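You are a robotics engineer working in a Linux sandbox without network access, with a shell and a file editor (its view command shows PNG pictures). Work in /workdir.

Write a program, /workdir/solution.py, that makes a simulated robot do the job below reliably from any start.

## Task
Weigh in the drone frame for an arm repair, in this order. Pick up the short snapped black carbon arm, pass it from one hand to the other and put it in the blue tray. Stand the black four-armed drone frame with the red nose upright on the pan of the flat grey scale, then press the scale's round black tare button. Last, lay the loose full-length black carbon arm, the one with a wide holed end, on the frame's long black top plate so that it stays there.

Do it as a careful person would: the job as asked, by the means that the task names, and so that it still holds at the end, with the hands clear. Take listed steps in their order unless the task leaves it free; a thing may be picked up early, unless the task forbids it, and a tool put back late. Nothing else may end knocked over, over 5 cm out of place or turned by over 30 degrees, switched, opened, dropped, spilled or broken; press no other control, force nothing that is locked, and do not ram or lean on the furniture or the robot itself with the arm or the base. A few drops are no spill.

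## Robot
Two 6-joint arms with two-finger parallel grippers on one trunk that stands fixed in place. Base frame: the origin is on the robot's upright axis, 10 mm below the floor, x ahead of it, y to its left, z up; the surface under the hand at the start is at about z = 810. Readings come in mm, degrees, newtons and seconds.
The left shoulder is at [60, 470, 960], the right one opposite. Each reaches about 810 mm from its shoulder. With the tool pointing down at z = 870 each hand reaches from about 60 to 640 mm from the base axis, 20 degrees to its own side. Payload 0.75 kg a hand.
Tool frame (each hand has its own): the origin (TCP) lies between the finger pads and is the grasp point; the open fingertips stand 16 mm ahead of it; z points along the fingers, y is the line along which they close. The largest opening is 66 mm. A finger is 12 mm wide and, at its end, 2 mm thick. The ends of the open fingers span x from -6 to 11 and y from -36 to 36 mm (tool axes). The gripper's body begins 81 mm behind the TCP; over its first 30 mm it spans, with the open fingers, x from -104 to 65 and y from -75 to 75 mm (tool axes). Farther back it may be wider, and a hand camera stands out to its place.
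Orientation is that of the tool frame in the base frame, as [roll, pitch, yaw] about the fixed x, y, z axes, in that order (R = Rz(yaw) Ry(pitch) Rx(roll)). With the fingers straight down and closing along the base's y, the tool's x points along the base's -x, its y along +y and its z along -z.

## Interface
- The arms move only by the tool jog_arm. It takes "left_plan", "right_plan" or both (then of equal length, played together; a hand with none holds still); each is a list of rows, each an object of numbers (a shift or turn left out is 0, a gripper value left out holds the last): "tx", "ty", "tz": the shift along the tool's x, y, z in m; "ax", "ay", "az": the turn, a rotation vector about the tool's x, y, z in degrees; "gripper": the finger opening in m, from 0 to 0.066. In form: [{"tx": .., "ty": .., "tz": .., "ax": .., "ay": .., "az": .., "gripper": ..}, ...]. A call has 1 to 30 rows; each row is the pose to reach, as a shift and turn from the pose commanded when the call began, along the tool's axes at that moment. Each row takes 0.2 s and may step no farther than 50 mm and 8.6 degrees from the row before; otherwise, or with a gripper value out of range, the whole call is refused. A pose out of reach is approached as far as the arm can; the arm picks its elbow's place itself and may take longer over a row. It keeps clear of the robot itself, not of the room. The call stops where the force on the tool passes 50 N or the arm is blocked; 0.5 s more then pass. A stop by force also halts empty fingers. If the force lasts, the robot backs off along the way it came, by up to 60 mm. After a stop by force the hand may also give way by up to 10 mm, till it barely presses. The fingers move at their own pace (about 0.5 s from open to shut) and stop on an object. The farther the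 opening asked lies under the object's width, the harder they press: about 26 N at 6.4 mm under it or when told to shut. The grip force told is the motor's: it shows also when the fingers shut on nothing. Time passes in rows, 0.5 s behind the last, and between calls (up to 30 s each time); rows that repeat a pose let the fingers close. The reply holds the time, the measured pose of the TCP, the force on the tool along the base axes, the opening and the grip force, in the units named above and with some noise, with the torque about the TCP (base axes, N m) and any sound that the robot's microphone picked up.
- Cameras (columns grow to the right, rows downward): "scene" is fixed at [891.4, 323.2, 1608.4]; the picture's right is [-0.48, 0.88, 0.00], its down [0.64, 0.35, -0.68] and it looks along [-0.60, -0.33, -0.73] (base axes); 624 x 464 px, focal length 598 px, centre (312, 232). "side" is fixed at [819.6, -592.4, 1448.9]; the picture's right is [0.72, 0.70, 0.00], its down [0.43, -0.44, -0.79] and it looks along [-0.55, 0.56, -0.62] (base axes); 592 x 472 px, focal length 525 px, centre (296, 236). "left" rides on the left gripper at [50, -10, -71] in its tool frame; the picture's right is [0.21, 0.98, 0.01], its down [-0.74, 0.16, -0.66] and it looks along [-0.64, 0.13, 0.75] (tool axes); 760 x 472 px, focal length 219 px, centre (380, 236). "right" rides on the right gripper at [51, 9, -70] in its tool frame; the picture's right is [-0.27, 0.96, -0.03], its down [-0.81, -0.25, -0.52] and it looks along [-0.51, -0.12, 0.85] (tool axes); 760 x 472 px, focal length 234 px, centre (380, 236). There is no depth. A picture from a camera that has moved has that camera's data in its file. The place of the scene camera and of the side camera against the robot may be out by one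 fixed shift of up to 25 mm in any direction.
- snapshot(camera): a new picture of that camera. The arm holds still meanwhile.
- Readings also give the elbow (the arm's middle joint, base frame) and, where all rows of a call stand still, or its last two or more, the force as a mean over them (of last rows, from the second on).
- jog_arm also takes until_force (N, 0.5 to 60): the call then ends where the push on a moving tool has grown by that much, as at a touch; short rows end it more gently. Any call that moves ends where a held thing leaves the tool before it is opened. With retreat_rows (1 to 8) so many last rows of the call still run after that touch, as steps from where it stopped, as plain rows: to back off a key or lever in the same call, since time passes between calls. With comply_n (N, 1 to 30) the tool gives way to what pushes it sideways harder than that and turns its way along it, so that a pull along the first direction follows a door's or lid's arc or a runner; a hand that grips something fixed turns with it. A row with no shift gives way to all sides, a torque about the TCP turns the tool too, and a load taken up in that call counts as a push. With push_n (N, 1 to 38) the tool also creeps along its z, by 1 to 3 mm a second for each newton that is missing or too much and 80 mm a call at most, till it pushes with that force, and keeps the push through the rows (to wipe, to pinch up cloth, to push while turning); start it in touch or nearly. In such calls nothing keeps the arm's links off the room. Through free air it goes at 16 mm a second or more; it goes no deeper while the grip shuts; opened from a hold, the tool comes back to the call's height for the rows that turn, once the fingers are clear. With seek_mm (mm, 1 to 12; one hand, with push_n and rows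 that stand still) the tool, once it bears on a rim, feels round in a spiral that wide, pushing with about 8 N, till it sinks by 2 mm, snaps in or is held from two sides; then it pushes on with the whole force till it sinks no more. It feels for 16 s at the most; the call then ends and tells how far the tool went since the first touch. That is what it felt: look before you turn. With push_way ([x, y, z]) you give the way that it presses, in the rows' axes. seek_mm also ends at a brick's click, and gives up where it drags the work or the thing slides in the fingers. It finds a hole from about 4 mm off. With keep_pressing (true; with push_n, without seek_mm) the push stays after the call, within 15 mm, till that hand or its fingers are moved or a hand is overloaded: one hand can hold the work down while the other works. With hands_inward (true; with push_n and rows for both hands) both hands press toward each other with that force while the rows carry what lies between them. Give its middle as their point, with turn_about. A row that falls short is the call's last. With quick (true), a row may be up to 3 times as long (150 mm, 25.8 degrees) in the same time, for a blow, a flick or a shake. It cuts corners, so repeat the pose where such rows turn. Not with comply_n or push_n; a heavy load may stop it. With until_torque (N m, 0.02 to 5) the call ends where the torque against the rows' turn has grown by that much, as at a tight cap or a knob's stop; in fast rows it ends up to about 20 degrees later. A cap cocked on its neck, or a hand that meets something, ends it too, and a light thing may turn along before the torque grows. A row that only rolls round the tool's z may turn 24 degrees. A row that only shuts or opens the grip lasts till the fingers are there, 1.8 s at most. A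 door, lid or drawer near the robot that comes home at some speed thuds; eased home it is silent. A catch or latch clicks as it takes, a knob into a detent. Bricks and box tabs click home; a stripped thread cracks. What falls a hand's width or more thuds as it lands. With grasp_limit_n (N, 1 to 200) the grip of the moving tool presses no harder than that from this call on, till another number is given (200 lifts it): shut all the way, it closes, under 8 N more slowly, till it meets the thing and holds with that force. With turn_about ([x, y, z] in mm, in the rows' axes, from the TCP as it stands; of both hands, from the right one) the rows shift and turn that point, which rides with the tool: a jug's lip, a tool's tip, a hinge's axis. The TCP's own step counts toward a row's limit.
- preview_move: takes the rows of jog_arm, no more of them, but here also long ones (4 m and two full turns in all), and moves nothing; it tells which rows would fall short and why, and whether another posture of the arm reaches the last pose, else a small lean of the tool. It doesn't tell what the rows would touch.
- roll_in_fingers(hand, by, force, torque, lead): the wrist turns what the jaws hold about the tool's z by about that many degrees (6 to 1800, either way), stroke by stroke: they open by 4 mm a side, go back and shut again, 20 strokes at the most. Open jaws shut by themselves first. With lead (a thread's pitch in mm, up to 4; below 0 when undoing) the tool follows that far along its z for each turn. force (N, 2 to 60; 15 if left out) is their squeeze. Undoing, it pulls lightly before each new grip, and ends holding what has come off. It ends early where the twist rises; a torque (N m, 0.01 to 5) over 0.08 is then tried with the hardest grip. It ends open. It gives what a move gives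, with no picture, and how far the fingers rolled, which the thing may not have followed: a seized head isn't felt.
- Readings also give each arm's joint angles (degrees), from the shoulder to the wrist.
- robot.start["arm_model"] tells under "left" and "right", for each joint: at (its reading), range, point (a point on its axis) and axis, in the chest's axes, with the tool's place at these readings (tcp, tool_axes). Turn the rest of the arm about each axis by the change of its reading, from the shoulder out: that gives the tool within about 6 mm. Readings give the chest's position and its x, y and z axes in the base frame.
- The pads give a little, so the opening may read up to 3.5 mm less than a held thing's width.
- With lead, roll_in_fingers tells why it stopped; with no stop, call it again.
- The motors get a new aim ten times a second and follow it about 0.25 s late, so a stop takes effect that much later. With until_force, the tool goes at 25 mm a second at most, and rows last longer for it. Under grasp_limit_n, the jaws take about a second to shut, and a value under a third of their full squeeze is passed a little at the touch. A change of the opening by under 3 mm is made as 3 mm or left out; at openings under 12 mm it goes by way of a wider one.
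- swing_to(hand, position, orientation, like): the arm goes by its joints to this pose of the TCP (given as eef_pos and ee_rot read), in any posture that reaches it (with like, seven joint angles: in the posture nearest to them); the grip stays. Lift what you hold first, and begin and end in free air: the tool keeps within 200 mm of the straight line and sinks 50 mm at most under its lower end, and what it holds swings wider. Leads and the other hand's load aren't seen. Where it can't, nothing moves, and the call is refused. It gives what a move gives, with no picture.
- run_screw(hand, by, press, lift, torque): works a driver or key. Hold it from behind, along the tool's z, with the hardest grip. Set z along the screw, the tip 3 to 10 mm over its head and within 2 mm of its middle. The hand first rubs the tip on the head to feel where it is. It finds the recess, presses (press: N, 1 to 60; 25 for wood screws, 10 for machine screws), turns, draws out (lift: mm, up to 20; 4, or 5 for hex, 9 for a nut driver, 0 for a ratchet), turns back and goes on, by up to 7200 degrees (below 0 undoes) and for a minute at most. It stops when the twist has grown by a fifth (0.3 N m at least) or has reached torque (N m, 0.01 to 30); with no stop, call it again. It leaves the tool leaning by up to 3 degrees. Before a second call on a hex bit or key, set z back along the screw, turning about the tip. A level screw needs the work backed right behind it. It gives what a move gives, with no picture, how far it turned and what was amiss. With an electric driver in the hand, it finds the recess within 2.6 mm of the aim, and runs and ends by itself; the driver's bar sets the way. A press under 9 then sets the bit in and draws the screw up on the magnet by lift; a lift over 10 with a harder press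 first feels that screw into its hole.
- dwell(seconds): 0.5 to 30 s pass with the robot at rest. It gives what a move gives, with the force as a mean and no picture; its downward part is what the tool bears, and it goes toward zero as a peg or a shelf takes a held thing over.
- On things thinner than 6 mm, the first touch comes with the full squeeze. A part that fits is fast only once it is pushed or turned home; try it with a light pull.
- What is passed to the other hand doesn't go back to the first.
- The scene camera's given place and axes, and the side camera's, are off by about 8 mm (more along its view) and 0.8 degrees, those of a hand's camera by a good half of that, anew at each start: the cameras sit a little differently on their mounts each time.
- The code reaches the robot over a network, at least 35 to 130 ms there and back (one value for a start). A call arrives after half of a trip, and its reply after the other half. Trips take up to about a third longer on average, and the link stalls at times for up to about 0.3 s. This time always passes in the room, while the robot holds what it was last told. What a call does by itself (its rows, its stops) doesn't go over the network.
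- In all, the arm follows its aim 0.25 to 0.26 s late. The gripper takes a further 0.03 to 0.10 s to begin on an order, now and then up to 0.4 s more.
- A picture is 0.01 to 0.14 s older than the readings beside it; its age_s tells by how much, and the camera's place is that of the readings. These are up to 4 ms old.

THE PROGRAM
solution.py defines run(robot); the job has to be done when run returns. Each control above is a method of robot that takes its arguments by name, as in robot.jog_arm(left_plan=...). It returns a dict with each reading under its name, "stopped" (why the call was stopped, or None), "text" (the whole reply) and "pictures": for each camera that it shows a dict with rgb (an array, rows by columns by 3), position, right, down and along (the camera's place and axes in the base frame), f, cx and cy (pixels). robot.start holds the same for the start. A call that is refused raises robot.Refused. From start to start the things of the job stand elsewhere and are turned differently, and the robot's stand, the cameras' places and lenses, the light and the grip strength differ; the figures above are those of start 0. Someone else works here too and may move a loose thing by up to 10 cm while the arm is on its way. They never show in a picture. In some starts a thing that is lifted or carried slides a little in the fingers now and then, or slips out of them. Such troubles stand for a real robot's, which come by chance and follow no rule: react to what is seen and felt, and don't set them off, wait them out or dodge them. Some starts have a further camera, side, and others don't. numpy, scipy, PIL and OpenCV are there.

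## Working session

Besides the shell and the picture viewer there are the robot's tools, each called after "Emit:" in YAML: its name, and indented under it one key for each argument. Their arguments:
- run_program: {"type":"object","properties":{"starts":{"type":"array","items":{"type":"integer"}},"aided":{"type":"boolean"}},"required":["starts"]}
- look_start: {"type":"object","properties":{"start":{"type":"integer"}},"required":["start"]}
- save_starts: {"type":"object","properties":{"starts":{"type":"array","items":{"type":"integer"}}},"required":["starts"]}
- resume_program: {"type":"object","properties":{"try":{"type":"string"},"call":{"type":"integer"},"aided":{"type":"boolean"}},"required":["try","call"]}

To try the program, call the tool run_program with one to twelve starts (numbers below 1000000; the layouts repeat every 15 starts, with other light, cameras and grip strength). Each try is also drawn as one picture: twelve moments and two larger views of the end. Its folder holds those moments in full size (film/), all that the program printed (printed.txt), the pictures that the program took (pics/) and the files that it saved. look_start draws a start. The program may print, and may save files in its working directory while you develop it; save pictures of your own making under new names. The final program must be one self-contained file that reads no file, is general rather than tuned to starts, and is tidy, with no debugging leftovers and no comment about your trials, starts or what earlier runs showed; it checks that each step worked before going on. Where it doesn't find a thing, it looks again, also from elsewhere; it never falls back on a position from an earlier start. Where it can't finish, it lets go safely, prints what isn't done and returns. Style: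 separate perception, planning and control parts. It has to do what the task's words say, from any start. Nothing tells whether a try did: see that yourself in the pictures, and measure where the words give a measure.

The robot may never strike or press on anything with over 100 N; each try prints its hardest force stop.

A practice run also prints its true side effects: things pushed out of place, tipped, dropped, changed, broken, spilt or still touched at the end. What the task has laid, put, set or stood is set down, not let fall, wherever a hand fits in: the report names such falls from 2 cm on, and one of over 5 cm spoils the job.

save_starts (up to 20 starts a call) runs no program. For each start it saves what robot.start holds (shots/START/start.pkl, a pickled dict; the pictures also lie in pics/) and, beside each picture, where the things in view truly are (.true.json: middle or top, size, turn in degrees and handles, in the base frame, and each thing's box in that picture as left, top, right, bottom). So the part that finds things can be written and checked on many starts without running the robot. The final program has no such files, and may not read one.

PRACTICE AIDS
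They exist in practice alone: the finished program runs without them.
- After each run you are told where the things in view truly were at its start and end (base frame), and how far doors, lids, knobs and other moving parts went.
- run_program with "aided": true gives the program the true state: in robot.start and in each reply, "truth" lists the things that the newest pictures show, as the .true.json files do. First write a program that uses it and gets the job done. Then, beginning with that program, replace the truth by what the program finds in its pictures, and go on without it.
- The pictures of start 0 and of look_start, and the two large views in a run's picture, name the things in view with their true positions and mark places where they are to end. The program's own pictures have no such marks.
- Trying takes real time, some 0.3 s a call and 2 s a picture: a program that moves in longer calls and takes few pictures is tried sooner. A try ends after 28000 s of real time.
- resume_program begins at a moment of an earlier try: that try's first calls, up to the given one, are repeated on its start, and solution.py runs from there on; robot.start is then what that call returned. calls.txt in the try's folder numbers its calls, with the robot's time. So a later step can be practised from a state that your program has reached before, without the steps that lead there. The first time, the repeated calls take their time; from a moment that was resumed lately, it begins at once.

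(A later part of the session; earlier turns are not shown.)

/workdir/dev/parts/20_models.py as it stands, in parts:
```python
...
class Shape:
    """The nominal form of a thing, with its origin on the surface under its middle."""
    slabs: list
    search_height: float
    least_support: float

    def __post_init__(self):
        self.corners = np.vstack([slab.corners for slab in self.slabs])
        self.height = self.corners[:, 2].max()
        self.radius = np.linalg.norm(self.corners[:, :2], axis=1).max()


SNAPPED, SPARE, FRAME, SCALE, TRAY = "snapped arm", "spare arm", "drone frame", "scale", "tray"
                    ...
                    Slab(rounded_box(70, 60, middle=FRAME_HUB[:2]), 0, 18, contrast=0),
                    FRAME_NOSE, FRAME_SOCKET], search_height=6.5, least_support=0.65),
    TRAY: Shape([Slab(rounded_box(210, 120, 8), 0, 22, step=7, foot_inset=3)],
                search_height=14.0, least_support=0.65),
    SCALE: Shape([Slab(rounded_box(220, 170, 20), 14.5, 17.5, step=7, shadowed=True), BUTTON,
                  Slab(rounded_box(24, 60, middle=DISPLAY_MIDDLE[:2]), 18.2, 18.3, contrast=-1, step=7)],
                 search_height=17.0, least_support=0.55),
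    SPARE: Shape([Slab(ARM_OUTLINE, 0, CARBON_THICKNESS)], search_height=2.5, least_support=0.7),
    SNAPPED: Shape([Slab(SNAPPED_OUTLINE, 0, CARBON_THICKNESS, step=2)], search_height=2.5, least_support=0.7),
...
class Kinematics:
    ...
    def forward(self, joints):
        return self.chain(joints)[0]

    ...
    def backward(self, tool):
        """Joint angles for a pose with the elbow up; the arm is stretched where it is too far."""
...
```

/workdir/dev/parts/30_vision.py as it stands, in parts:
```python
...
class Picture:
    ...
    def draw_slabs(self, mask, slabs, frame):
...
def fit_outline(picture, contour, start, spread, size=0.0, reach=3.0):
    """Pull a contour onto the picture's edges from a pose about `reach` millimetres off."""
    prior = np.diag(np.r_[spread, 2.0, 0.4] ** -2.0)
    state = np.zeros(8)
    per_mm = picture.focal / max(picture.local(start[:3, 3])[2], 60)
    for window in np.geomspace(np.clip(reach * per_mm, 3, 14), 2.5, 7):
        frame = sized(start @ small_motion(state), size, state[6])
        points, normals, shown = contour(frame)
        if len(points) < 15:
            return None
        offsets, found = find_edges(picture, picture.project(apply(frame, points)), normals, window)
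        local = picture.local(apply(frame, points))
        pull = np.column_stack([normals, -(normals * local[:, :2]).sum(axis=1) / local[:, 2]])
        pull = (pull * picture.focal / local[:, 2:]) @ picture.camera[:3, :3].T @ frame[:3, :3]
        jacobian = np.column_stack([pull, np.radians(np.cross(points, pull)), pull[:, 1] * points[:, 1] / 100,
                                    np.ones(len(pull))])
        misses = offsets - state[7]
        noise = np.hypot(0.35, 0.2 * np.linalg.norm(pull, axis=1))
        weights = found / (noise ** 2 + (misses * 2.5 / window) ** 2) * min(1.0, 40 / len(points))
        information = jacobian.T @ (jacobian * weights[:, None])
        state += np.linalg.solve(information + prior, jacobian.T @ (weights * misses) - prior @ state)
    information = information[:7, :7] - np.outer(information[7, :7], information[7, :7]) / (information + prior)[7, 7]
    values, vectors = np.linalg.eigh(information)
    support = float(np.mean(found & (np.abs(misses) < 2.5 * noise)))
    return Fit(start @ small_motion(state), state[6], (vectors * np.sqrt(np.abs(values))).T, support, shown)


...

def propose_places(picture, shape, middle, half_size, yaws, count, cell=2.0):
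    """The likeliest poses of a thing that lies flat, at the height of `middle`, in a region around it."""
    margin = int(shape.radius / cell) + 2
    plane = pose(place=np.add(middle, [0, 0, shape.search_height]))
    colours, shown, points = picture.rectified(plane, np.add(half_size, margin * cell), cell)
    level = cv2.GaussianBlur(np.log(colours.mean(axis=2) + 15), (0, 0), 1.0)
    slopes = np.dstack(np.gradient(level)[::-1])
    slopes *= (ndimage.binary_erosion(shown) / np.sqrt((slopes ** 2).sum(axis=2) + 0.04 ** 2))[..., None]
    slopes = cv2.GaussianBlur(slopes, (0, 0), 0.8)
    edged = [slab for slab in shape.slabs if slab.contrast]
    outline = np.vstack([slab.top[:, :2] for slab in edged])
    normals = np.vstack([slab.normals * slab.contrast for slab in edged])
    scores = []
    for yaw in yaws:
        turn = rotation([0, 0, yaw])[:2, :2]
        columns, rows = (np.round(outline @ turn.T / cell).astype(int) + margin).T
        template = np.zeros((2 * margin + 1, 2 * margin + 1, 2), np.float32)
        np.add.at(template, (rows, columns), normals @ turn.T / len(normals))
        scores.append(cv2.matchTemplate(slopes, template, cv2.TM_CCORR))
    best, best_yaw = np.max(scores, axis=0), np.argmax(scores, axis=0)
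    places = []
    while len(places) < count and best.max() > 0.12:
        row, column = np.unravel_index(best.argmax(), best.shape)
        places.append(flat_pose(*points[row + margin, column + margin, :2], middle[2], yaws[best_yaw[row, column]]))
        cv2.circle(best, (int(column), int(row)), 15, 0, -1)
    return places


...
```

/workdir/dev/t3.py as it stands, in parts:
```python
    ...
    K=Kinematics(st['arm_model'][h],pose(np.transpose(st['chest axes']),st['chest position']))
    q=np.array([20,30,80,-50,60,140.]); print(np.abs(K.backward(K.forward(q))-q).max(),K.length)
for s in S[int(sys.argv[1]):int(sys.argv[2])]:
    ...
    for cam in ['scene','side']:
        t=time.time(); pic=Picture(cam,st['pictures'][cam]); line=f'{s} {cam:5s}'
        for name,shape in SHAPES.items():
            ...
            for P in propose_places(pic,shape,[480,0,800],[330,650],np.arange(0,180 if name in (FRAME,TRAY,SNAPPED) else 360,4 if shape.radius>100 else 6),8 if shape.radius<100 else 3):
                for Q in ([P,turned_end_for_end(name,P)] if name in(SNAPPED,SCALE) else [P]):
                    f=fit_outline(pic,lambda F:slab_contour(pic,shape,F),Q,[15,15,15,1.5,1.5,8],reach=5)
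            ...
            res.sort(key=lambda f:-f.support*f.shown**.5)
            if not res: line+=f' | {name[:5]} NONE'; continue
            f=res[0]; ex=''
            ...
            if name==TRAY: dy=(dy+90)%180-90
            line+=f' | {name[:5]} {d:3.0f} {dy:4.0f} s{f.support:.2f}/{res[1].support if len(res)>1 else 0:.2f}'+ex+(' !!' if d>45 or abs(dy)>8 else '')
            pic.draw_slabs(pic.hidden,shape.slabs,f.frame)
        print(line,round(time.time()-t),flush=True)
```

```bash
cd /workdir/dev; python3 - <<'E'
import re
p='parts/20_models.py'; s=open(p).read()
s=s.replace("    search_height: float\n    least_support: float\n","    search_height: float\n    search_cell: float\n")
s=s.replace("search_height=6.5, least_support=0.65","search_height=6.5, search_cell=3.0").replace("search_height=14.0, least_support=0.65","search_height=11.0, search_cell=6.0").replace("search_height=17.0, least_support=0.55","search_height=16.0, search_cell=4.0").replace("search_height=2.5, least_support=0.7","search_height=2.5, search_cell=2.0")
open(p,'w').write(s)
p='parts/30_vision.py'; s=open(p).read()
s=s.replace("yaws, count, cell=2.0):","yaws, count):").replace("    margin = int(shape.radius / cell) + 2","    cell = shape.search_cell\n    margin = int(shape.radius / cell) + 2")
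s=s.replace("support = float(np.mean(found & (np.abs(misses) < 2.5 * noise)))","support = float(np.mean(found * np.exp(-(misses / (3 * noise)) ** 2)))")
s=s.replace("cv2.circle(best, (int(column), int(row)), 15, 0, -1)","cv2.circle(best, (int(column), int(row)), int(25 / cell), 0, -1)")
open(p,'w').write(s)
s=open('t3.py').read()
s=s.replace("reach=5","reach=3*shape.search_cell").replace("if name in(SNAPPED,SCALE) else","if name in(SNAPPED,SCALE,FRAME) else")
s=s.replace("print(line,round(time.time()-t),flush=True)","print(line,round(time.time()-t),flush=True) if bad else 0").replace("t=time.time();","t=time.time(); bad=False;").replace("NONE'; continue","NONE'; bad=True; continue").replace("            pic.draw_slabs(pic.hidden","            bad|=f.support<0.75 or d>70 or abs(dy)>8; pic.draw_slabs(pic.hidden")
open('t3.py','w').write(s)
E
export OMP_NUM_THREADS=1; (python3 t3.py 0 20 > o1.txt &  python3 t3.py 20 40 > o2.txt; wait); cat o1.txt o2.txt
```

```text
0.011847369820287668 605.8273063605423
0.042957554632124584 605.842507866785
0 scene | drone  29    1 s0.98/0.98 r0.8/0.3 | tray NONE | scale  72   88 s0.29/0.21 !! | spare 399  167 s0.64/0.63 !! | snapp  65    0 s0.98/0.83 !! 3
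0 side  | drone  14    0 s0.98/0.98 r0.8/0.4 | tray NONE | scale 348   -4 s0.48/0.37 !! | spare   6    1 s0.98/0.57 | snapp  18    0 s0.96/0.70 3
1 scene | drone  30    1 s0.98/0.98 r0.5/0.2 | tray  25    0 s0.98/0.47 | scale  41   -1 s0.42/0.38 | spare  32    1 s0.99/0.63 | snapp  27    1 s0.97/0.77 3
2 scene | drone  29   -0 s0.98/0.98 r1.0/0.4 | tray NONE | scale  25    0 s0.94/0.69 | spare  24    1 s0.98/0.82 | snapp  22   -0 s0.98/0.90 3
2 side  | drone   8   -0 s0.98/0.98 r0.9/0.3 | tray 121   -0 s0.31/0.00 !! | scale  15    0 s0.97/0.61 | spare  13    1 s0.99/0.60 | snapp  27    0 s0.98/0.81 3
3 side  | drone  14    0 s0.98/0.98 r0.6/0.3 | tray  16   -0 s0.97/0.00 | scale  14  180 s0.58/0.43 !! | spare  20    0 s0.98/0.68 | snapp  24   -0 s0.98/0.83 3
4 scene | drone   4   -1 s0.98/0.98 r0.9/0.4 | tray NONE | scale  10   -1 s0.96/0.71 | spare  10   -1 s0.98/0.74 | snapp  15   -0 s0.98/0.85 3
4 side  | drone   5    0 s0.98/0.97 r0.9/0.4 | tray  13    0 s0.80/0.70 | scale  21    1 s0.48/0.38 | spare  22    0 s0.98/0.61 | snapp  28    2 s0.99/0.93 3
5 scene | drone  19    0 s0.99/0.99 r1.0/0.4 | tray NONE | scale  32   89 s0.34/0.27 !! | spare  16   -0 s0.98/0.74 | snapp  14    1 s0.95/0.90 3
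6 scene | drone   9   -0 s0.98/0.98 r0.8/0.3 | tray   8    0 s0.87/0.00 | scale  10 -179 s0.63/0.37 !! | spare  12   -1 s0.99/0.50 | snapp  18    0 s0.99/0.84 4
6 side  | drone  17   -0 s0.98/0.98 r1.1/0.5 | tray 487   74 s0.92/0.00 !! | scale   9   -0 s0.84/0.68 | spare   1    1 s0.98/0.71 | snapp   3    1 s0.98/0.85 3
7 scene | drone  16    1 s0.98/0.98 r0.9/0.4 | tray   9    1 s0.93/0.93 | scale NONE | spare  16    0 s0.98/0.71 | snapp  17    0 s0.97/0.85 3
7 side  | drone  13    0 s0.97/0.98 r0.8/0.4 | tray NONE | scale   6 -177 s0.25/0.11 !! | spare  31    2 s0.98/0.68 | snapp  41    0 s0.99/0.83 3
8 side  | drone  20    0 s0.98/0.98 r1.0/0.4 | tray NONE | scale  15   -0 s0.97/0.64 | spare  17   -0 s0.98/0.76 | snapp   8    0 s0.97/0.89 3
9 side  | drone  17   -1 s0.98/0.98 r1.1/0.5 | tray NONE | scale NONE | spare   7   -1 s0.98/0.82 | snapp   9   -1 s0.97/0.94 3
10 side  | drone  13   -1 s0.98/0.98 r1.0/0.4 | tray NONE | scale   9   -0 s0.97/0.97 | spare  10    1 s0.98/0.82 | snapp  21    0 s0.97/0.91 3
11 side  | drone  21   -0 s0.98/0.98 r0.9/0.4 | tray NONE | scale  12  175 s0.24/0.19 !! | spare  17    2 s0.99/0.60 | snapp  18    1 s0.98/0.84 3
12 scene | drone   6    0 s0.98/0.97 r1.0/0.4 | tray NONE | scale 376 -154 s0.31/0.30 !! | spare   9    0 s0.97/0.68 | snapp  15    0 s0.96/0.77 3
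12 side  | drone   2   -0 s0.98/0.97 r0.9/0.4 | tray  18   -1 s0.89/0.00 | scale  10  180 s0.50/0.46 !! | spare  15    1 s0.99/0.66 | snapp  25    0 s0.99/0.80 3
13 scene | drone  27    1 s0.97/0.97 r0.9/0.4 | tray 468   -3 s0.46/0.00 !! | scale 488   87 s0.33/0.35 !! | spare  20    1 s0.98/0.74 | snapp  15    1 s0.99/0.87 3
13 side  | drone  20   -0 s0.97/0.97 r0.7/0.3 | tray  74   -3 s0.44/0.00 !! | scale  18   -0 s0.97/0.67 | spare  16   -1 s0.99/0.62 | snapp   6   -1 s0.98/0.77 3
14 scene | drone  11   -0 s0.97/0.97 r0.9/0.5 | tray NONE | scale  21    0 s0.96/0.63 | spare  25   -1 s0.99/0.67 | snapp  40    0 s0.98/0.90 3
14 side  | drone  21    0 s0.98/0.97 r1.2/0.5 | tray NONE | scale  20   -0 s0.97/0.70 | spare  22    1 s0.98/0.73 | snapp  27    1 s0.96/0.84 3
15 scene | drone  16    1 s0.98/0.98 r0.8/0.5 | tray NONE | scale  37   91 s0.29/0.20 !! | spare 423  167 s0.66/0.64 !! | snapp  32    1 s0.98/0.86 3
15 side  | drone  15    1 s0.98/0.98 r0.9/0.3 | tray 466  -74 s0.40/0.40 !! | scale  17    1 s0.96/0.63 | spare  18    1 s0.98/0.73 | snapp  29    1 s0.98/0.87 3
16 scene | drone  29   -0 s0.98/0.98 r0.8/0.3 | tray 283    9 s0.48/0.00 !! | scale  38   -4 s0.42/0.22 | spare  27    0 s0.99/0.50 | snapp  26   -0 s0.98/0.78 3
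16 side  | drone  13   -0 s0.98/0.98 r0.8/0.3 | tray NONE | scale  13 -179 s0.70/0.26 !! | spare  14   -0 s0.98/0.72 | snapp  19    0 s0.98/0.79 3
17 scene | drone  21   -0 s0.99/0.99 r0.9/0.3 | tray NONE | scale  23   -0 s0.97/0.69 | spare  21    0 s0.99/0.73 | snapp  22   -0 s0.96/0.84 3
17 side  | drone  28    1 s0.98/0.98 r0.8/0.3 | tray NONE | scale  21    1 s0.98/0.62 | spare  23    1 s0.98/0.68 | snapp  20    0 s0.98/0.90 3
18 scene | drone  19    1 s0.98/0.98 r0.8/0.3 | tray NONE | scale  37  179 s0.69/0.43 !! | spare  21    0 s0.99/0.63 | snapp  25   -0 s0.99/0.81 3
18 side  | drone  18    1 s0.98/0.98 r0.9/0.3 | tray  13    0 s0.99/0.00 | scale  18    1 s0.75/0.33 | spare  17    0 s0.99/0.76 | snapp  11    0 s0.97/0.91 3
19 side  | drone  19   -0 s0.99/0.99 r1.0/0.3 | tray NONE | scale  19    0 s0.91/0.71 | spare  19    0 s0.99/0.71 | snapp  13    1 s0.97/0.88 3
0.011847369820287668 605.8273063605423
0.042957554632124584 605.842507866785
20 scene | drone  14   -0 s0.98/0.98 r0.8/0.2 | tray  12   -0 s0.97/0.00 | scale 522  -97 s0.32/0.31 !! | spare  15   -0 s0.98/0.58 | snapp  26   -0 s0.99/0.84 3
20 side  | drone  11   -0 s0.97/0.97 r1.0/0.4 | tray   5   -0 s0.94/0.00 | scale 187  173 s0.87/0.87 !! | spare   7    0 s0.97/0.71 | snapp   3    0 s0.98/0.86 3
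21 scene | drone  14    0 s0.98/0.98 r0.8/0.4 | tray NONE | scale  22    0 s0.76/0.70 | spare  26   -1 s0.98/0.63 | snapp  36    0 s0.99/0.82 3
21 side  | drone  16   -0 s0.98/0.98 r0.9/0.3 | tray NONE | scale 312 -163 s0.27/0.21 !! | spare  20    0 s0.97/0.75 | snapp  27    0 s0.96/0.76 3
22 scene | drone  16   -0 s0.98/0.98 r0.6/0.2 | tray  16   -0 s0.98/0.00 | scale  20  177 s0.37/0.37 !! | spare  12   -0 s0.98/0.68 | snapp   8   -0 s0.98/0.84 3
22 side  | drone  28    0 s0.66/0.66 r0.7/0.2 | tray 373   14 s0.23/0.17 !! | scale  22   -0 s0.97/0.65 | spare  22   -0 s0.98/0.71 | snapp  37   -0 s0.98/0.85 3
23 side  | drone   2   -0 s0.91/0.91 r1.2/0.6 | tray NONE | scale  39 -179 s0.70/0.66 !! | spare   9   -1 s0.98/0.83 | snapp  12   -0 s0.97/0.90 3
24 scene | drone  18   -1 s0.98/0.98 r0.8/0.4 | tray NONE | scale  18 -106 s0.12/0.10 !! | spare  33    1 s0.99/0.63 | snapp  40   -0 s0.98/0.84 3
24 side  | drone  20    1 s0.98/0.98 r0.8/0.4 | tray NONE | scale  20 -178 s0.61/0.33 !! | spare 610  -63 s0.77/0.77 !! | snapp  22    1 s0.97/0.88 3
25 scene | drone  26   -0 s0.98/0.98 r0.6/0.3 | tray NONE | scale NONE | spare  20    0 s0.98/0.64 | snapp  16    0 s0.99/0.82 3
25 side  | drone  13    0 s0.98/0.98 r0.8/0.3 | tray 497  -43 s0.42/0.41 !! | scale  11    1 s0.96/0.62 | spare  15    1 s0.98/0.76 | snapp   8    1 s0.98/0.84 3
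26 scene | drone  18   -0 s0.98/0.98 r0.8/0.5 | tray  24    1 s0.94/0.00 | scale   3 -174 s0.20/0.09 !! | spare  32    1 s0.98/0.68 | snapp  38   -0 s0.98/0.86 4
26 side  | drone   6   -1 s0.98/0.97 r1.0/0.4 | tray NONE | scale  38 -179 s0.68/0.61 !! | spare   3    0 s0.98/0.72 | snapp  11   -0 s0.94/0.86 3
27 scene | drone  18    1 s0.98/0.98 r0.5/0.2 | tray  13    1 s0.97/0.00 | scale  85  -92 s0.41/0.39 !! | spare  18    1 s0.98/0.60 | snapp   7    1 s0.98/0.76 3
27 side  | drone   6    0 s0.99/0.99 r0.9/0.3 | tray NONE | scale   8    0 s0.96/0.96 | spare  10    1 s0.98/0.74 | snapp  14    1 s0.97/0.90 3
28 side  | drone  16    0 s0.98/0.98 r0.7/0.3 | tray NONE | scale  17   -0 s0.73/0.72 | spare  17   -0 s0.98/0.69 | snapp  14    1 s0.99/0.86 3
1030 side  | drone  10   -0 s0.98/0.98 r1.0/0.4 | tray 611  -43 s0.38/0.37 !! | scale  13    0 s0.97/0.72 | spare  15    1 s0.98/0.80 | snapp  31    1 s0.97/0.91 3
1031 side  | drone  10   -1 s0.98/0.98 r0.9/0.3 | tray 309  -74 s0.30/0.00 !! | scale  14    0 s0.78/0.55 | spare  14   -0 s0.98/0.71 | snapp  21   -0 s0.97/0.94 3
20032 scene | drone  24   -0 s0.98/0.98 r0.9/0.3 | tray 632   45 s0.63/0.00 !! | scale NONE | spare  20   -1 s0.98/0.65 | snapp  34   -1 s0.95/0.92 3
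20032 side  | drone  20    0 s0.98/0.98 r1.1/0.5 | tray  42   -2 s0.81/0.00 | scale  13 -178 s0.23/0.26 !! | spare   9   -0 s0.98/0.81 | snapp  10   -0 s0.98/0.89 3
20033 side  | drone  16    0 s0.98/0.98 r0.7/0.3 | tray  22    0 s0.98/0.87 | scale  10 -179 s0.45/0.40 !! | spare  19   -0 s0.97/0.70 | snapp  30   -0 s0.98/0.84 3
300034 scene | drone   8   -0 s0.98/0.98 r0.8/0.3 | tray 583   37 s0.43/0.42 !! | scale   9    0 s0.96/0.72 | spare   8    0 s0.99/0.74 | snapp  13    1 s0.98/0.86 3
300035 scene | drone   6    0 s0.98/0.96 r1.0/0.4 | tray NONE | scale  52   88 s0.31/0.26 !! | spare  17    0 s0.98/0.72 | snapp  19    1 s0.96/0.81 3
300035 side  | drone  11   -0 s0.98/0.98 r0.7/0.2 | tray  20    0 s0.91/0.00 | scale 160   -0 s0.49/0.52 !! | spare  15    0 s0.98/0.71 | snapp  24    0 s0.98/0.76 3
777036 scene | drone  26    0 s0.98/0.98 r0.9/0.3 | tray 478   74 s0.94/0.00 !! | scale  23  179 s0.50/0.43 !! | spare  22    0 s0.98/0.72 | snapp  21    1 s0.96/0.86 3
777036 side  | drone  16   -1 s0.98/0.98 r0.8/0.4 | tray NONE | scale 274   20 s0.40/0.37 !! | spare  26   -2 s0.98/0.64 | snapp  41   -0 s0.98/0.82 3
777037 scene | drone  10    0 s0.98/0.98 r0.8/0.3 | tray NONE | scale   8 -179 s0.46/0.15 !! | spare   1    1 s0.99/0.67 | snapp  10    1 s0.98/0.80 3
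999039 scene | drone  35   -1 s0.98/0.97 r0.9/0.4 | tray NONE | scale  41   -1 s0.97/0.70 | spare  43   -1 s0.99/0.77 | snapp  48   -1 s0.98/0.90 !! 3
999039 side  | drone  35   -1 s0.97/0.97 r0.9/0.5 | tray NONE | scale  33   -0 s0.97/0.63 | spare  31    0 s0.98/0.59 | snapp  30    0 s0.98/0.89 3
```

```bash
cd /workdir/dev; python3 - <<'E'
p='parts/30_vision.py'; s=open(p).read()
s=s.replace("""    slopes *= (ndimage.binary_erosion(shown) / np.sqrt((slopes ** 2).sum(axis=2) + 0.04 ** 2))[..., None]
    slopes = cv2.GaussianBlur(slopes, (0, 0), 0.8)
""","""    steepest = ndimage.maximum_filter(np.linalg.norm(slopes, axis=2), 7)
    slopes *= (ndimage.binary_erosion(shown) / np.hypot(steepest, 0.06))[..., None]
""")
open(p,'w').write(s)
s=open('t3.py').read()
s=s.replace("            line+=f' | {name[:5]} {d:3.0f}","            if f.support<0.75 or d>70 or abs(dy)>8: line+=f' | {name[:5]} {d:3.0f}")
s=s.replace("; print(np.abs(K.backward(K.forward(q))-q).max(),K.length)","")
open('t3.py','w').write(s)
E
export OMP_NUM_THREADS=1; (python3 t3.py 0 20 > o1.txt &  python3 t3.py 20 40 > o2.txt; wait); cat o1.txt o2.txt | head -40
```

```text
0 side  | tray NONE 3
1 scene | scale  42   -0 s0.43/0.42 3
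1 side  | tray 414    8 s0.82/0.50 !! 3
2 side  | scale  37  -90 s0.54/0.47 !! 3
3 side  | scale  14  180 s0.57/0.48 !! 3
4 scene | tray NONE 3
5 scene | tray  79  -88 s0.45/0.00 !! | scale  34   89 s0.35/0.29 !! 3
6 scene | scale  23  178 s0.55/0.32 !! 3
6 side  | tray 487   74 s0.92/0.00 !! 3
7 scene | scale  17 -179 s0.49/0.41 !! 3
7 side  | tray NONE | scale  19  178 s0.21/0.18 !! 3
9 scene | scale   9   -2 s0.65/0.56 3
9 side  | tray NONE | scale  24  179 s0.49/0.39 !! 3
10 side  | tray NONE 3
12 scene | tray NONE 3
12 side  | scale  19  177 s0.67/0.44 !! 3
13 scene | tray NONE | scale  31 -180 s0.48/0.42 !! 3
13 side  | tray NONE | scale  42  178 s0.68/0.58 !! 3
14 scene | tray NONE 3
14 side  | tray NONE 3
15 scene | scale  63   90 s0.47/0.39 !! | spare 194   34 s0.57/0.55 !! 3
16 scene | scale  62  -90 s0.54/0.53 !! 3
16 side  | tray NONE | scale  16    0 s0.49/0.45 3
17 scene | tray NONE 3
17 side  | scale  13 -179 s0.62/0.56 !! 3
18 scene | tray NONE | scale  37  179 s0.68/0.36 !! 3
18 side  | scale 354 -129 s0.61/0.56 !! 3
19 side  | tray NONE 3
20 scene | scale  10  -90 s0.40/0.32 !! 3
20 side  | scale   5  179 s0.31/0.36 !! 3
21 side  | tray NONE | scale  14  179 s0.21/0.16 !! 3
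22 scene | scale  20  177 s0.37/0.37 !! 3
22 side  | drone  28    0 s0.66/0.66 r0.7/0.2 | tray NONE 3
24 scene | tray NONE | scale  17  175 s0.20/0.18 !! 3
24 side  | scale  20 -178 s0.61/0.38 !! | spare 643  -61 s0.80/0.82 !! 3
25 scene | tray NONE | scale 345  114 s0.36/0.36 !! 3
26 scene | scale  18 -179 s0.50/0.44 !! 3
26 side  | scale 122   84 s0.55/0.47 !! 3
27 scene | scale  85  -92 s0.41/0.39 !! 3
27 side  | tray NONE 3
```

```bash
cd /workdir; ls; ls dev dev/parts runs; wc -l dev/parts/*.py; cat dev/parts/00_head.py dev/parts/10_geometry.py
```

```text
dev
pics
runs
shots
solution.py
start0
view
dev:
__pycache__
common.py
err0.pkl
finger.pkl
fingerfit.py
kin.py
o1.txt
o2.txt
parts
proto.py
t1.py
t2.py
t3.py

dev/parts:
00_head.py
10_geometry.py
20_models.py
30_vision.py
40_estimator.py

runs:
002_start0
003_start0
003_start1
004_start0
   24 dev/parts/00_head.py
  109 dev/parts/10_geometry.py
  153 dev/parts/20_models.py
  235 dev/parts/30_vision.py
   70 dev/parts/40_estimator.py
  591 total
"""Weigh in a drone frame for an arm repair.

The snapped arm is passed from hand to hand into the blue tray, the frame is stood on the scale,
the scale is tared, and the spare arm is laid on the frame's top plate.

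Perception fits the outlines of the things to the pictures and feeds every fit and every touch
into one least-squares estimate, which yields the places and sizes of the things, the height of
the bench, and the errors of the cameras and of the arms' readings. Planning chooses hands and
poses from that estimate. Control moves the soft arms. The job checks each step and repeats it
where a thing was moved, has slid or has slipped out.
"""

import itertools
from dataclasses import dataclass, field

import cv2
import numpy as np
from scipy import linalg, ndimage
from scipy.spatial.transform import Rotation

HANDS = ("right", "left")
OTHER_HAND = {"right": "left", "left": "right"}


# ======================================================================
# Geometry (millimetres and degrees; poses are 4 x 4 matrices)
# ======================================================================

def rotation(vector):
    return cv2.Rodrigues(np.radians(np.asarray(vector, float)))[0]


def rotation_vector(matrix):
    return np.degrees(Rotation.from_matrix(matrix).as_rotvec())


def pose(axes=None, place=(0, 0, 0)):
    result = np.eye(4)
    if axes is not None:
        result[:3, :3] = axes
    result[:3, 3] = place
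    return result


def flat_pose(x, y, z, yaw):
    return pose(rotation([0, 0, yaw]), [x, y, z])


def small_motion(values):
    """The pose of three shifts and a rotation vector."""
    return pose(rotation(values[3:6]), values[:3])


def inverse(frame):
    return pose(frame[:3, :3].T, -frame[:3, :3].T @ frame[:3, 3])


def apply(frame, points):
    return np.asarray(points, float) @ frame[:3, :3].T + frame[:3, 3]


def shifted(frame, shift):
    return pose(frame[:3, :3], frame[:3, 3] + shift)


def raised(frame, height):
    return shifted(frame, [0, 0, height])


def heading(vector):
    return float(np.degrees(np.arctan2(vector[1], vector[0])))


def yaw_of(frame):
    return heading(frame[:2, 0])


def wrapped(angle):
    return (angle + 180.0) % 360.0 - 180.0


def unit(vectors):
    return vectors / np.maximum(np.linalg.norm(vectors, axis=-1, keepdims=True), 1e-9)


def separation(a, b):
    """Distance and angle between two poses."""
    return (float(np.linalg.norm(a[:3, 3] - b[:3, 3])),
            float(np.linalg.norm(rotation_vector(a[:3, :3].T @ b[:3, :3]))))


def between(a, b, share):
    turn = rotation_vector(a[:3, :3].T @ b[:3, :3])
    return pose(a[:3, :3] @ rotation(turn * share), a[:3, 3] + share * (b[:3, 3] - a[:3, 3]))


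def mirrored(half):
    """A counter-clockwise outline from its half at y >= 0, given along growing x."""
    half = np.array(half, float)
    return np.vstack([half * [1, -1], half[::-1]])


def rounded_box(length, width, radius=0.01, middle=(0, 0)):
    corners = []
    for quarter, signs in enumerate([(1, 1), (-1, 1), (-1, -1), (1, -1)]):
        angles = np.radians(90 * quarter + np.linspace(0, 90, 7 if radius > 1 else 2))
        centre = np.array(signs) * [length / 2 - radius, width / 2 - radius]
        corners.append(centre + radius * np.column_stack([np.cos(angles), np.sin(angles)]))
    return np.vstack(corners) + middle


def at_height(outline, z):
    return np.column_stack([outline, np.broadcast_to(z, len(outline))])


def placed(outline, x, y, yaw):
    return apply(flat_pose(x, y, 0, yaw), at_height(outline, 0.0))[:, :2]


def along_outline(outline, step):
    """Evenly spaced points of a counter-clockwise outline, and their outward normals."""
    ring = np.vstack([outline, outline[:1]])
    run = np.r_[0, np.cumsum(np.linalg.norm(np.diff(ring, axis=0), axis=1))]
    count = max(8, round(run[-1] / step))

    def at(offset):
        stations = ((np.arange(count) + 0.5) * run[-1] / count + offset) % run[-1]
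        return np.column_stack([np.interp(stations, run, ring[:, k]) for k in (0, 1)])

    tangents = unit(at(1.0) - at(-1.0))
    return at(0.0), np.column_stack([tangents[:, 1], -tangents[:, 0]])
```

```bash
cd /workdir; cat dev/parts/20_models.py
```

```text
# ======================================================================
# Models of the things and of the robot
# ======================================================================

@dataclass
class Slab:
    """An upright prism. Its contrast is 1 if darker than its ground, -1 if lighter, 0 if it only hides."""
    outline: np.ndarray
    low: float
    high: float
    contrast: int = 1
    step: float = 3.0
    foot_inset: float = 0.0
    shadowed: bool = False

    def __post_init__(self):
        points, self.normals = along_outline(self.outline, self.step)
        self.top = at_height(points, self.high)
        self.foot = at_height(points - self.foot_inset * self.normals, self.low)
        self.corners = np.vstack([at_height(self.outline, self.low), at_height(self.outline, self.high)])


@dataclass
class Shape:
    """The nominal form of a thing, with its origin on the surface under its middle."""
    slabs: list
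    search_height: float
    search_cell: float

    def __post_init__(self):
        self.corners = np.vstack([slab.corners for slab in self.slabs])
        self.height = self.corners[:, 2].max()
        self.radius = np.linalg.norm(self.corners[:, :2], axis=1).max()


SNAPPED, SPARE, FRAME, SCALE, TRAY = "snapped arm", "spare arm", "drone frame", "scale", "tray"

CARBON_THICKNESS = 5.0
SNAPPED_OUTLINE = mirrored([(-38.5, 3.3), (-31, 7.5), (-3.5, 6.5), (27.5, 5.6), (33.5, 3.2), (36.5, 0.5)])
ARM_OUTLINE = mirrored([(-62.5, 3.3), (-55, 7.5), (-27.5, 6.5), (-0.5, 5.6), (16.5, 6.3), (24.5, 8.5),
                        (30.5, 12), (33.5, 12.7), (37.5, 12), (41.5, 12.7), (45.5, 11.7), (61, 2.5), (62.5, 0.5)])
FRAME_ARMS = [(-35.5, 56.8, 128), (-35.5, -56.8, -128), (53.1, 56.8, 52), (53.1, -56.8, -52)]
FRAME_HUB = np.array([8.8, 0.0, 0.0])
TOP_PLATE_MIDDLE = np.array([-12.0, 0.0, 32.3])
TOP_PLATE_HALF_SIZE = np.array([53.5, 21.5])
FRAME_NOSE = Slab(rounded_box(42, 42, middle=(60, 0)), 0, 46, contrast=0)
FRAME_SOCKET = Slab(rounded_box(20, 14, middle=(-70, -4)), 20, 37, contrast=0)
PAN_MIDDLE = np.array([18.0, 0.0, 18.0])
PAN_HALF_SIZE = np.array([70.0, 73.0])
BUTTON_TOP = np.array([-86.0, -55.0, 21.0])
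BUTTON = Slab(rounded_box(18, 18, 8.99, BUTTON_TOP[:2]), 18, 20.5, step=4)
DISPLAY_MIDDLE = np.array([-86.0, 0.0, 18.3])
TRAY_FLOOR = np.array([0.0, 0.0, 2.0])
TRAY_HALF_FLOOR = np.array([100.0, 55.0])

SHAPES = {
    FRAME: Shape([Slab(placed(ARM_OUTLINE, *arm), 4, 9, step=4) for arm in FRAME_ARMS]
                 + [Slab(rounded_box(126, 44, middle=(-5, 0)), 0, 33, contrast=0),
                    Slab(rounded_box(70, 60, middle=FRAME_HUB[:2]), 0, 18, contrast=0),
                    FRAME_NOSE, FRAME_SOCKET], search_height=6.5, search_cell=3.0),
    TRAY: Shape([Slab(rounded_box(210, 120, 8), 0, 22, step=7, foot_inset=3)],
                search_height=11.0, search_cell=6.0),
    SCALE: Shape([Slab(rounded_box(220, 170, 20), 14.5, 17.5, step=7, shadowed=True), BUTTON,
                  Slab(rounded_box(24, 60, middle=DISPLAY_MIDDLE[:2]), 18.2, 18.3, contrast=-1, step=7)],
                 search_height=16.0, search_cell=4.0),
    SPARE: Shape([Slab(ARM_OUTLINE, 0, CARBON_THICKNESS)], search_height=2.5, search_cell=2.0),
    SNAPPED: Shape([Slab(SNAPPED_OUTLINE, 0, CARBON_THICKNESS, step=2)], search_height=2.5, search_cell=2.0),
}
# What a thing can rest on: the middle of that surface and half its size.
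SURFACES = {SCALE: (np.array([0.0, 0.0, PAN_MIDDLE[2]]), np.array([110.0, 85.0])),
            TRAY: (TRAY_FLOOR, TRAY_HALF_FLOOR),
            FRAME: (TOP_PLATE_MIDDLE, TOP_PLATE_HALF_SIZE)}

WIDEST_GAP = 66.0
FINGER_END = np.array([(0, 0, 16), (8.5, 0, 16), (0, 1.8, 16), (8.5, 1.8, 16),
                       (-19.2, 1.4, -24), (19.4, 1.4, -24), (-19.2, 18.3, -24), (16.9, 18.3, -24)])
FINGER_HULL = np.array([(-3, -1.5, 17.5), (10, -1.5, 17.5), (-3, 3.5, 17.5), (10, 3.5, 17.5),
                        (-32, -1.5, -50), (31, -1.5, -50), (-32, 32, -50), (31, 32, -50),
                        (-32, -1.5, -90), (-32, 45, -90), (18, -1.5, -90), (18, 45, -90)])
FINGER_TIP = np.array([(-6, 0, 16), (8.5, 0, 16)], float)


def box_corners(xs, ys, zs):
    return np.array(list(itertools.product(xs, ys, zs)), float)


HAND_BODY = [box_corners((-40, 45), (-76, 76), (-125, -81)),
             box_corners((-106, -30), (-28, 28), (-150, -81)),
             box_corners((30, 75), (-30, 30), (-111, -58))]


def both_fingers(points, gap):
    return [(points + [0, gap / 2, 0]) * [1, side, 1] for side in (1, -1)]


class Kinematics:
    """An arm with waist, shoulder, elbow and a three-axis wrist, from the robot's arm model."""

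    def __init__(self, model, chest):
        self.used = [k for k, axis in enumerate(model["axis"]) if np.any(axis)]
        self.limits = np.array(model["range"])[self.used]
        self.points = apply(chest, np.array(model["point"])[self.used])
        self.axes = unit(np.array(model["axis"])[self.used]) @ chest[:3, :3].T
        self.tool = chest @ pose(Rotation.from_matrix(np.transpose(model["tool_axes"])).as_matrix(), model["tcp"])
        self.tool, self.points, self.axes = self.chain(-np.array(model["at"])[self.used])
        self.shoulder, elbow, wrist = self.points[[1, 2, 4]]
        self.upper_arm, self.forearm = elbow - self.shoulder, wrist - elbow
        self.length = np.linalg.norm(self.upper_arm) + np.linalg.norm(self.forearm)
        self.wrist_in_tool = apply(inverse(self.tool), wrist)

    def chain(self, joints):
        """The tool's pose, and a point and the direction of every joint's axis."""
        link, points, axes = np.eye(4), [], []
        for point, axis, angle in zip(self.points, self.axes, joints):
            points.append(link[:3, :3] @ point + link[:3, 3])
            axes.append(link[:3, :3] @ axis)
            turn = rotation(axis * angle)
            link = link @ pose(turn, point - turn @ point)
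        return link @ self.tool, np.array(points), np.array(axes)

    def forward(self, joints):
        return self.chain(joints)[0]

    def levers(self, joints):
        """The lever, in metres, with which a weight at the tool turns each joint forward."""
        tool, points, axes = self.chain(joints)
        return -np.cross(axes, tool[:3, 3] - points)[:, 2] / 1000

    def spare_reach(self, tool):
        return self.length - np.linalg.norm(apply(tool, self.wrist_in_tool) - self.shoulder)

    def backward(self, tool):
        """Joint angles for a pose with the elbow up; the arm is stretched where it is too far."""
        def angle_about(axis, start, end):
            return np.degrees(np.arctan2(axis @ np.cross(start, end), start @ end - (axis @ start) * (axis @ end)))

        axes = self.axes
        span = apply(tool, self.wrist_in_tool) - self.shoulder
        upper, fore = np.linalg.norm(self.upper_arm), np.linalg.norm(self.forearm)
        bend = np.degrees(np.arccos(np.clip((span @ span - upper ** 2 - fore ** 2) / (2 * upper * fore), -1, 1)))
        waist = angle_about(axes[0], np.cross(axes[1], [0, 0, 1]), span)
        elbow = bend - angle_about(axes[2], self.upper_arm, self.forearm)
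        swivel, fold = rotation(axes[0] * waist), rotation(axes[2] * elbow)
        shoulder = angle_about(axes[1], self.upper_arm + fold @ self.forearm, swivel.T @ span)
        rest = (swivel @ rotation(axes[1] * shoulder) @ fold).T @ tool[:3, :3] @ self.tool[:3, :3].T
        pointing = rest @ axes[5]
        roll = angle_about(axes[3], np.cross(axes[4], axes[5]), pointing)
        rest = rotation(-axes[3] * roll) @ rest
        pitch = angle_about(axes[4], axes[5], rest @ axes[5])
        twist = angle_about(axes[5], axes[4], rotation(-axes[4] * pitch) @ rest @ axes[4])
        return np.array([waist, shoulder, elbow, roll, pitch, twist])
```

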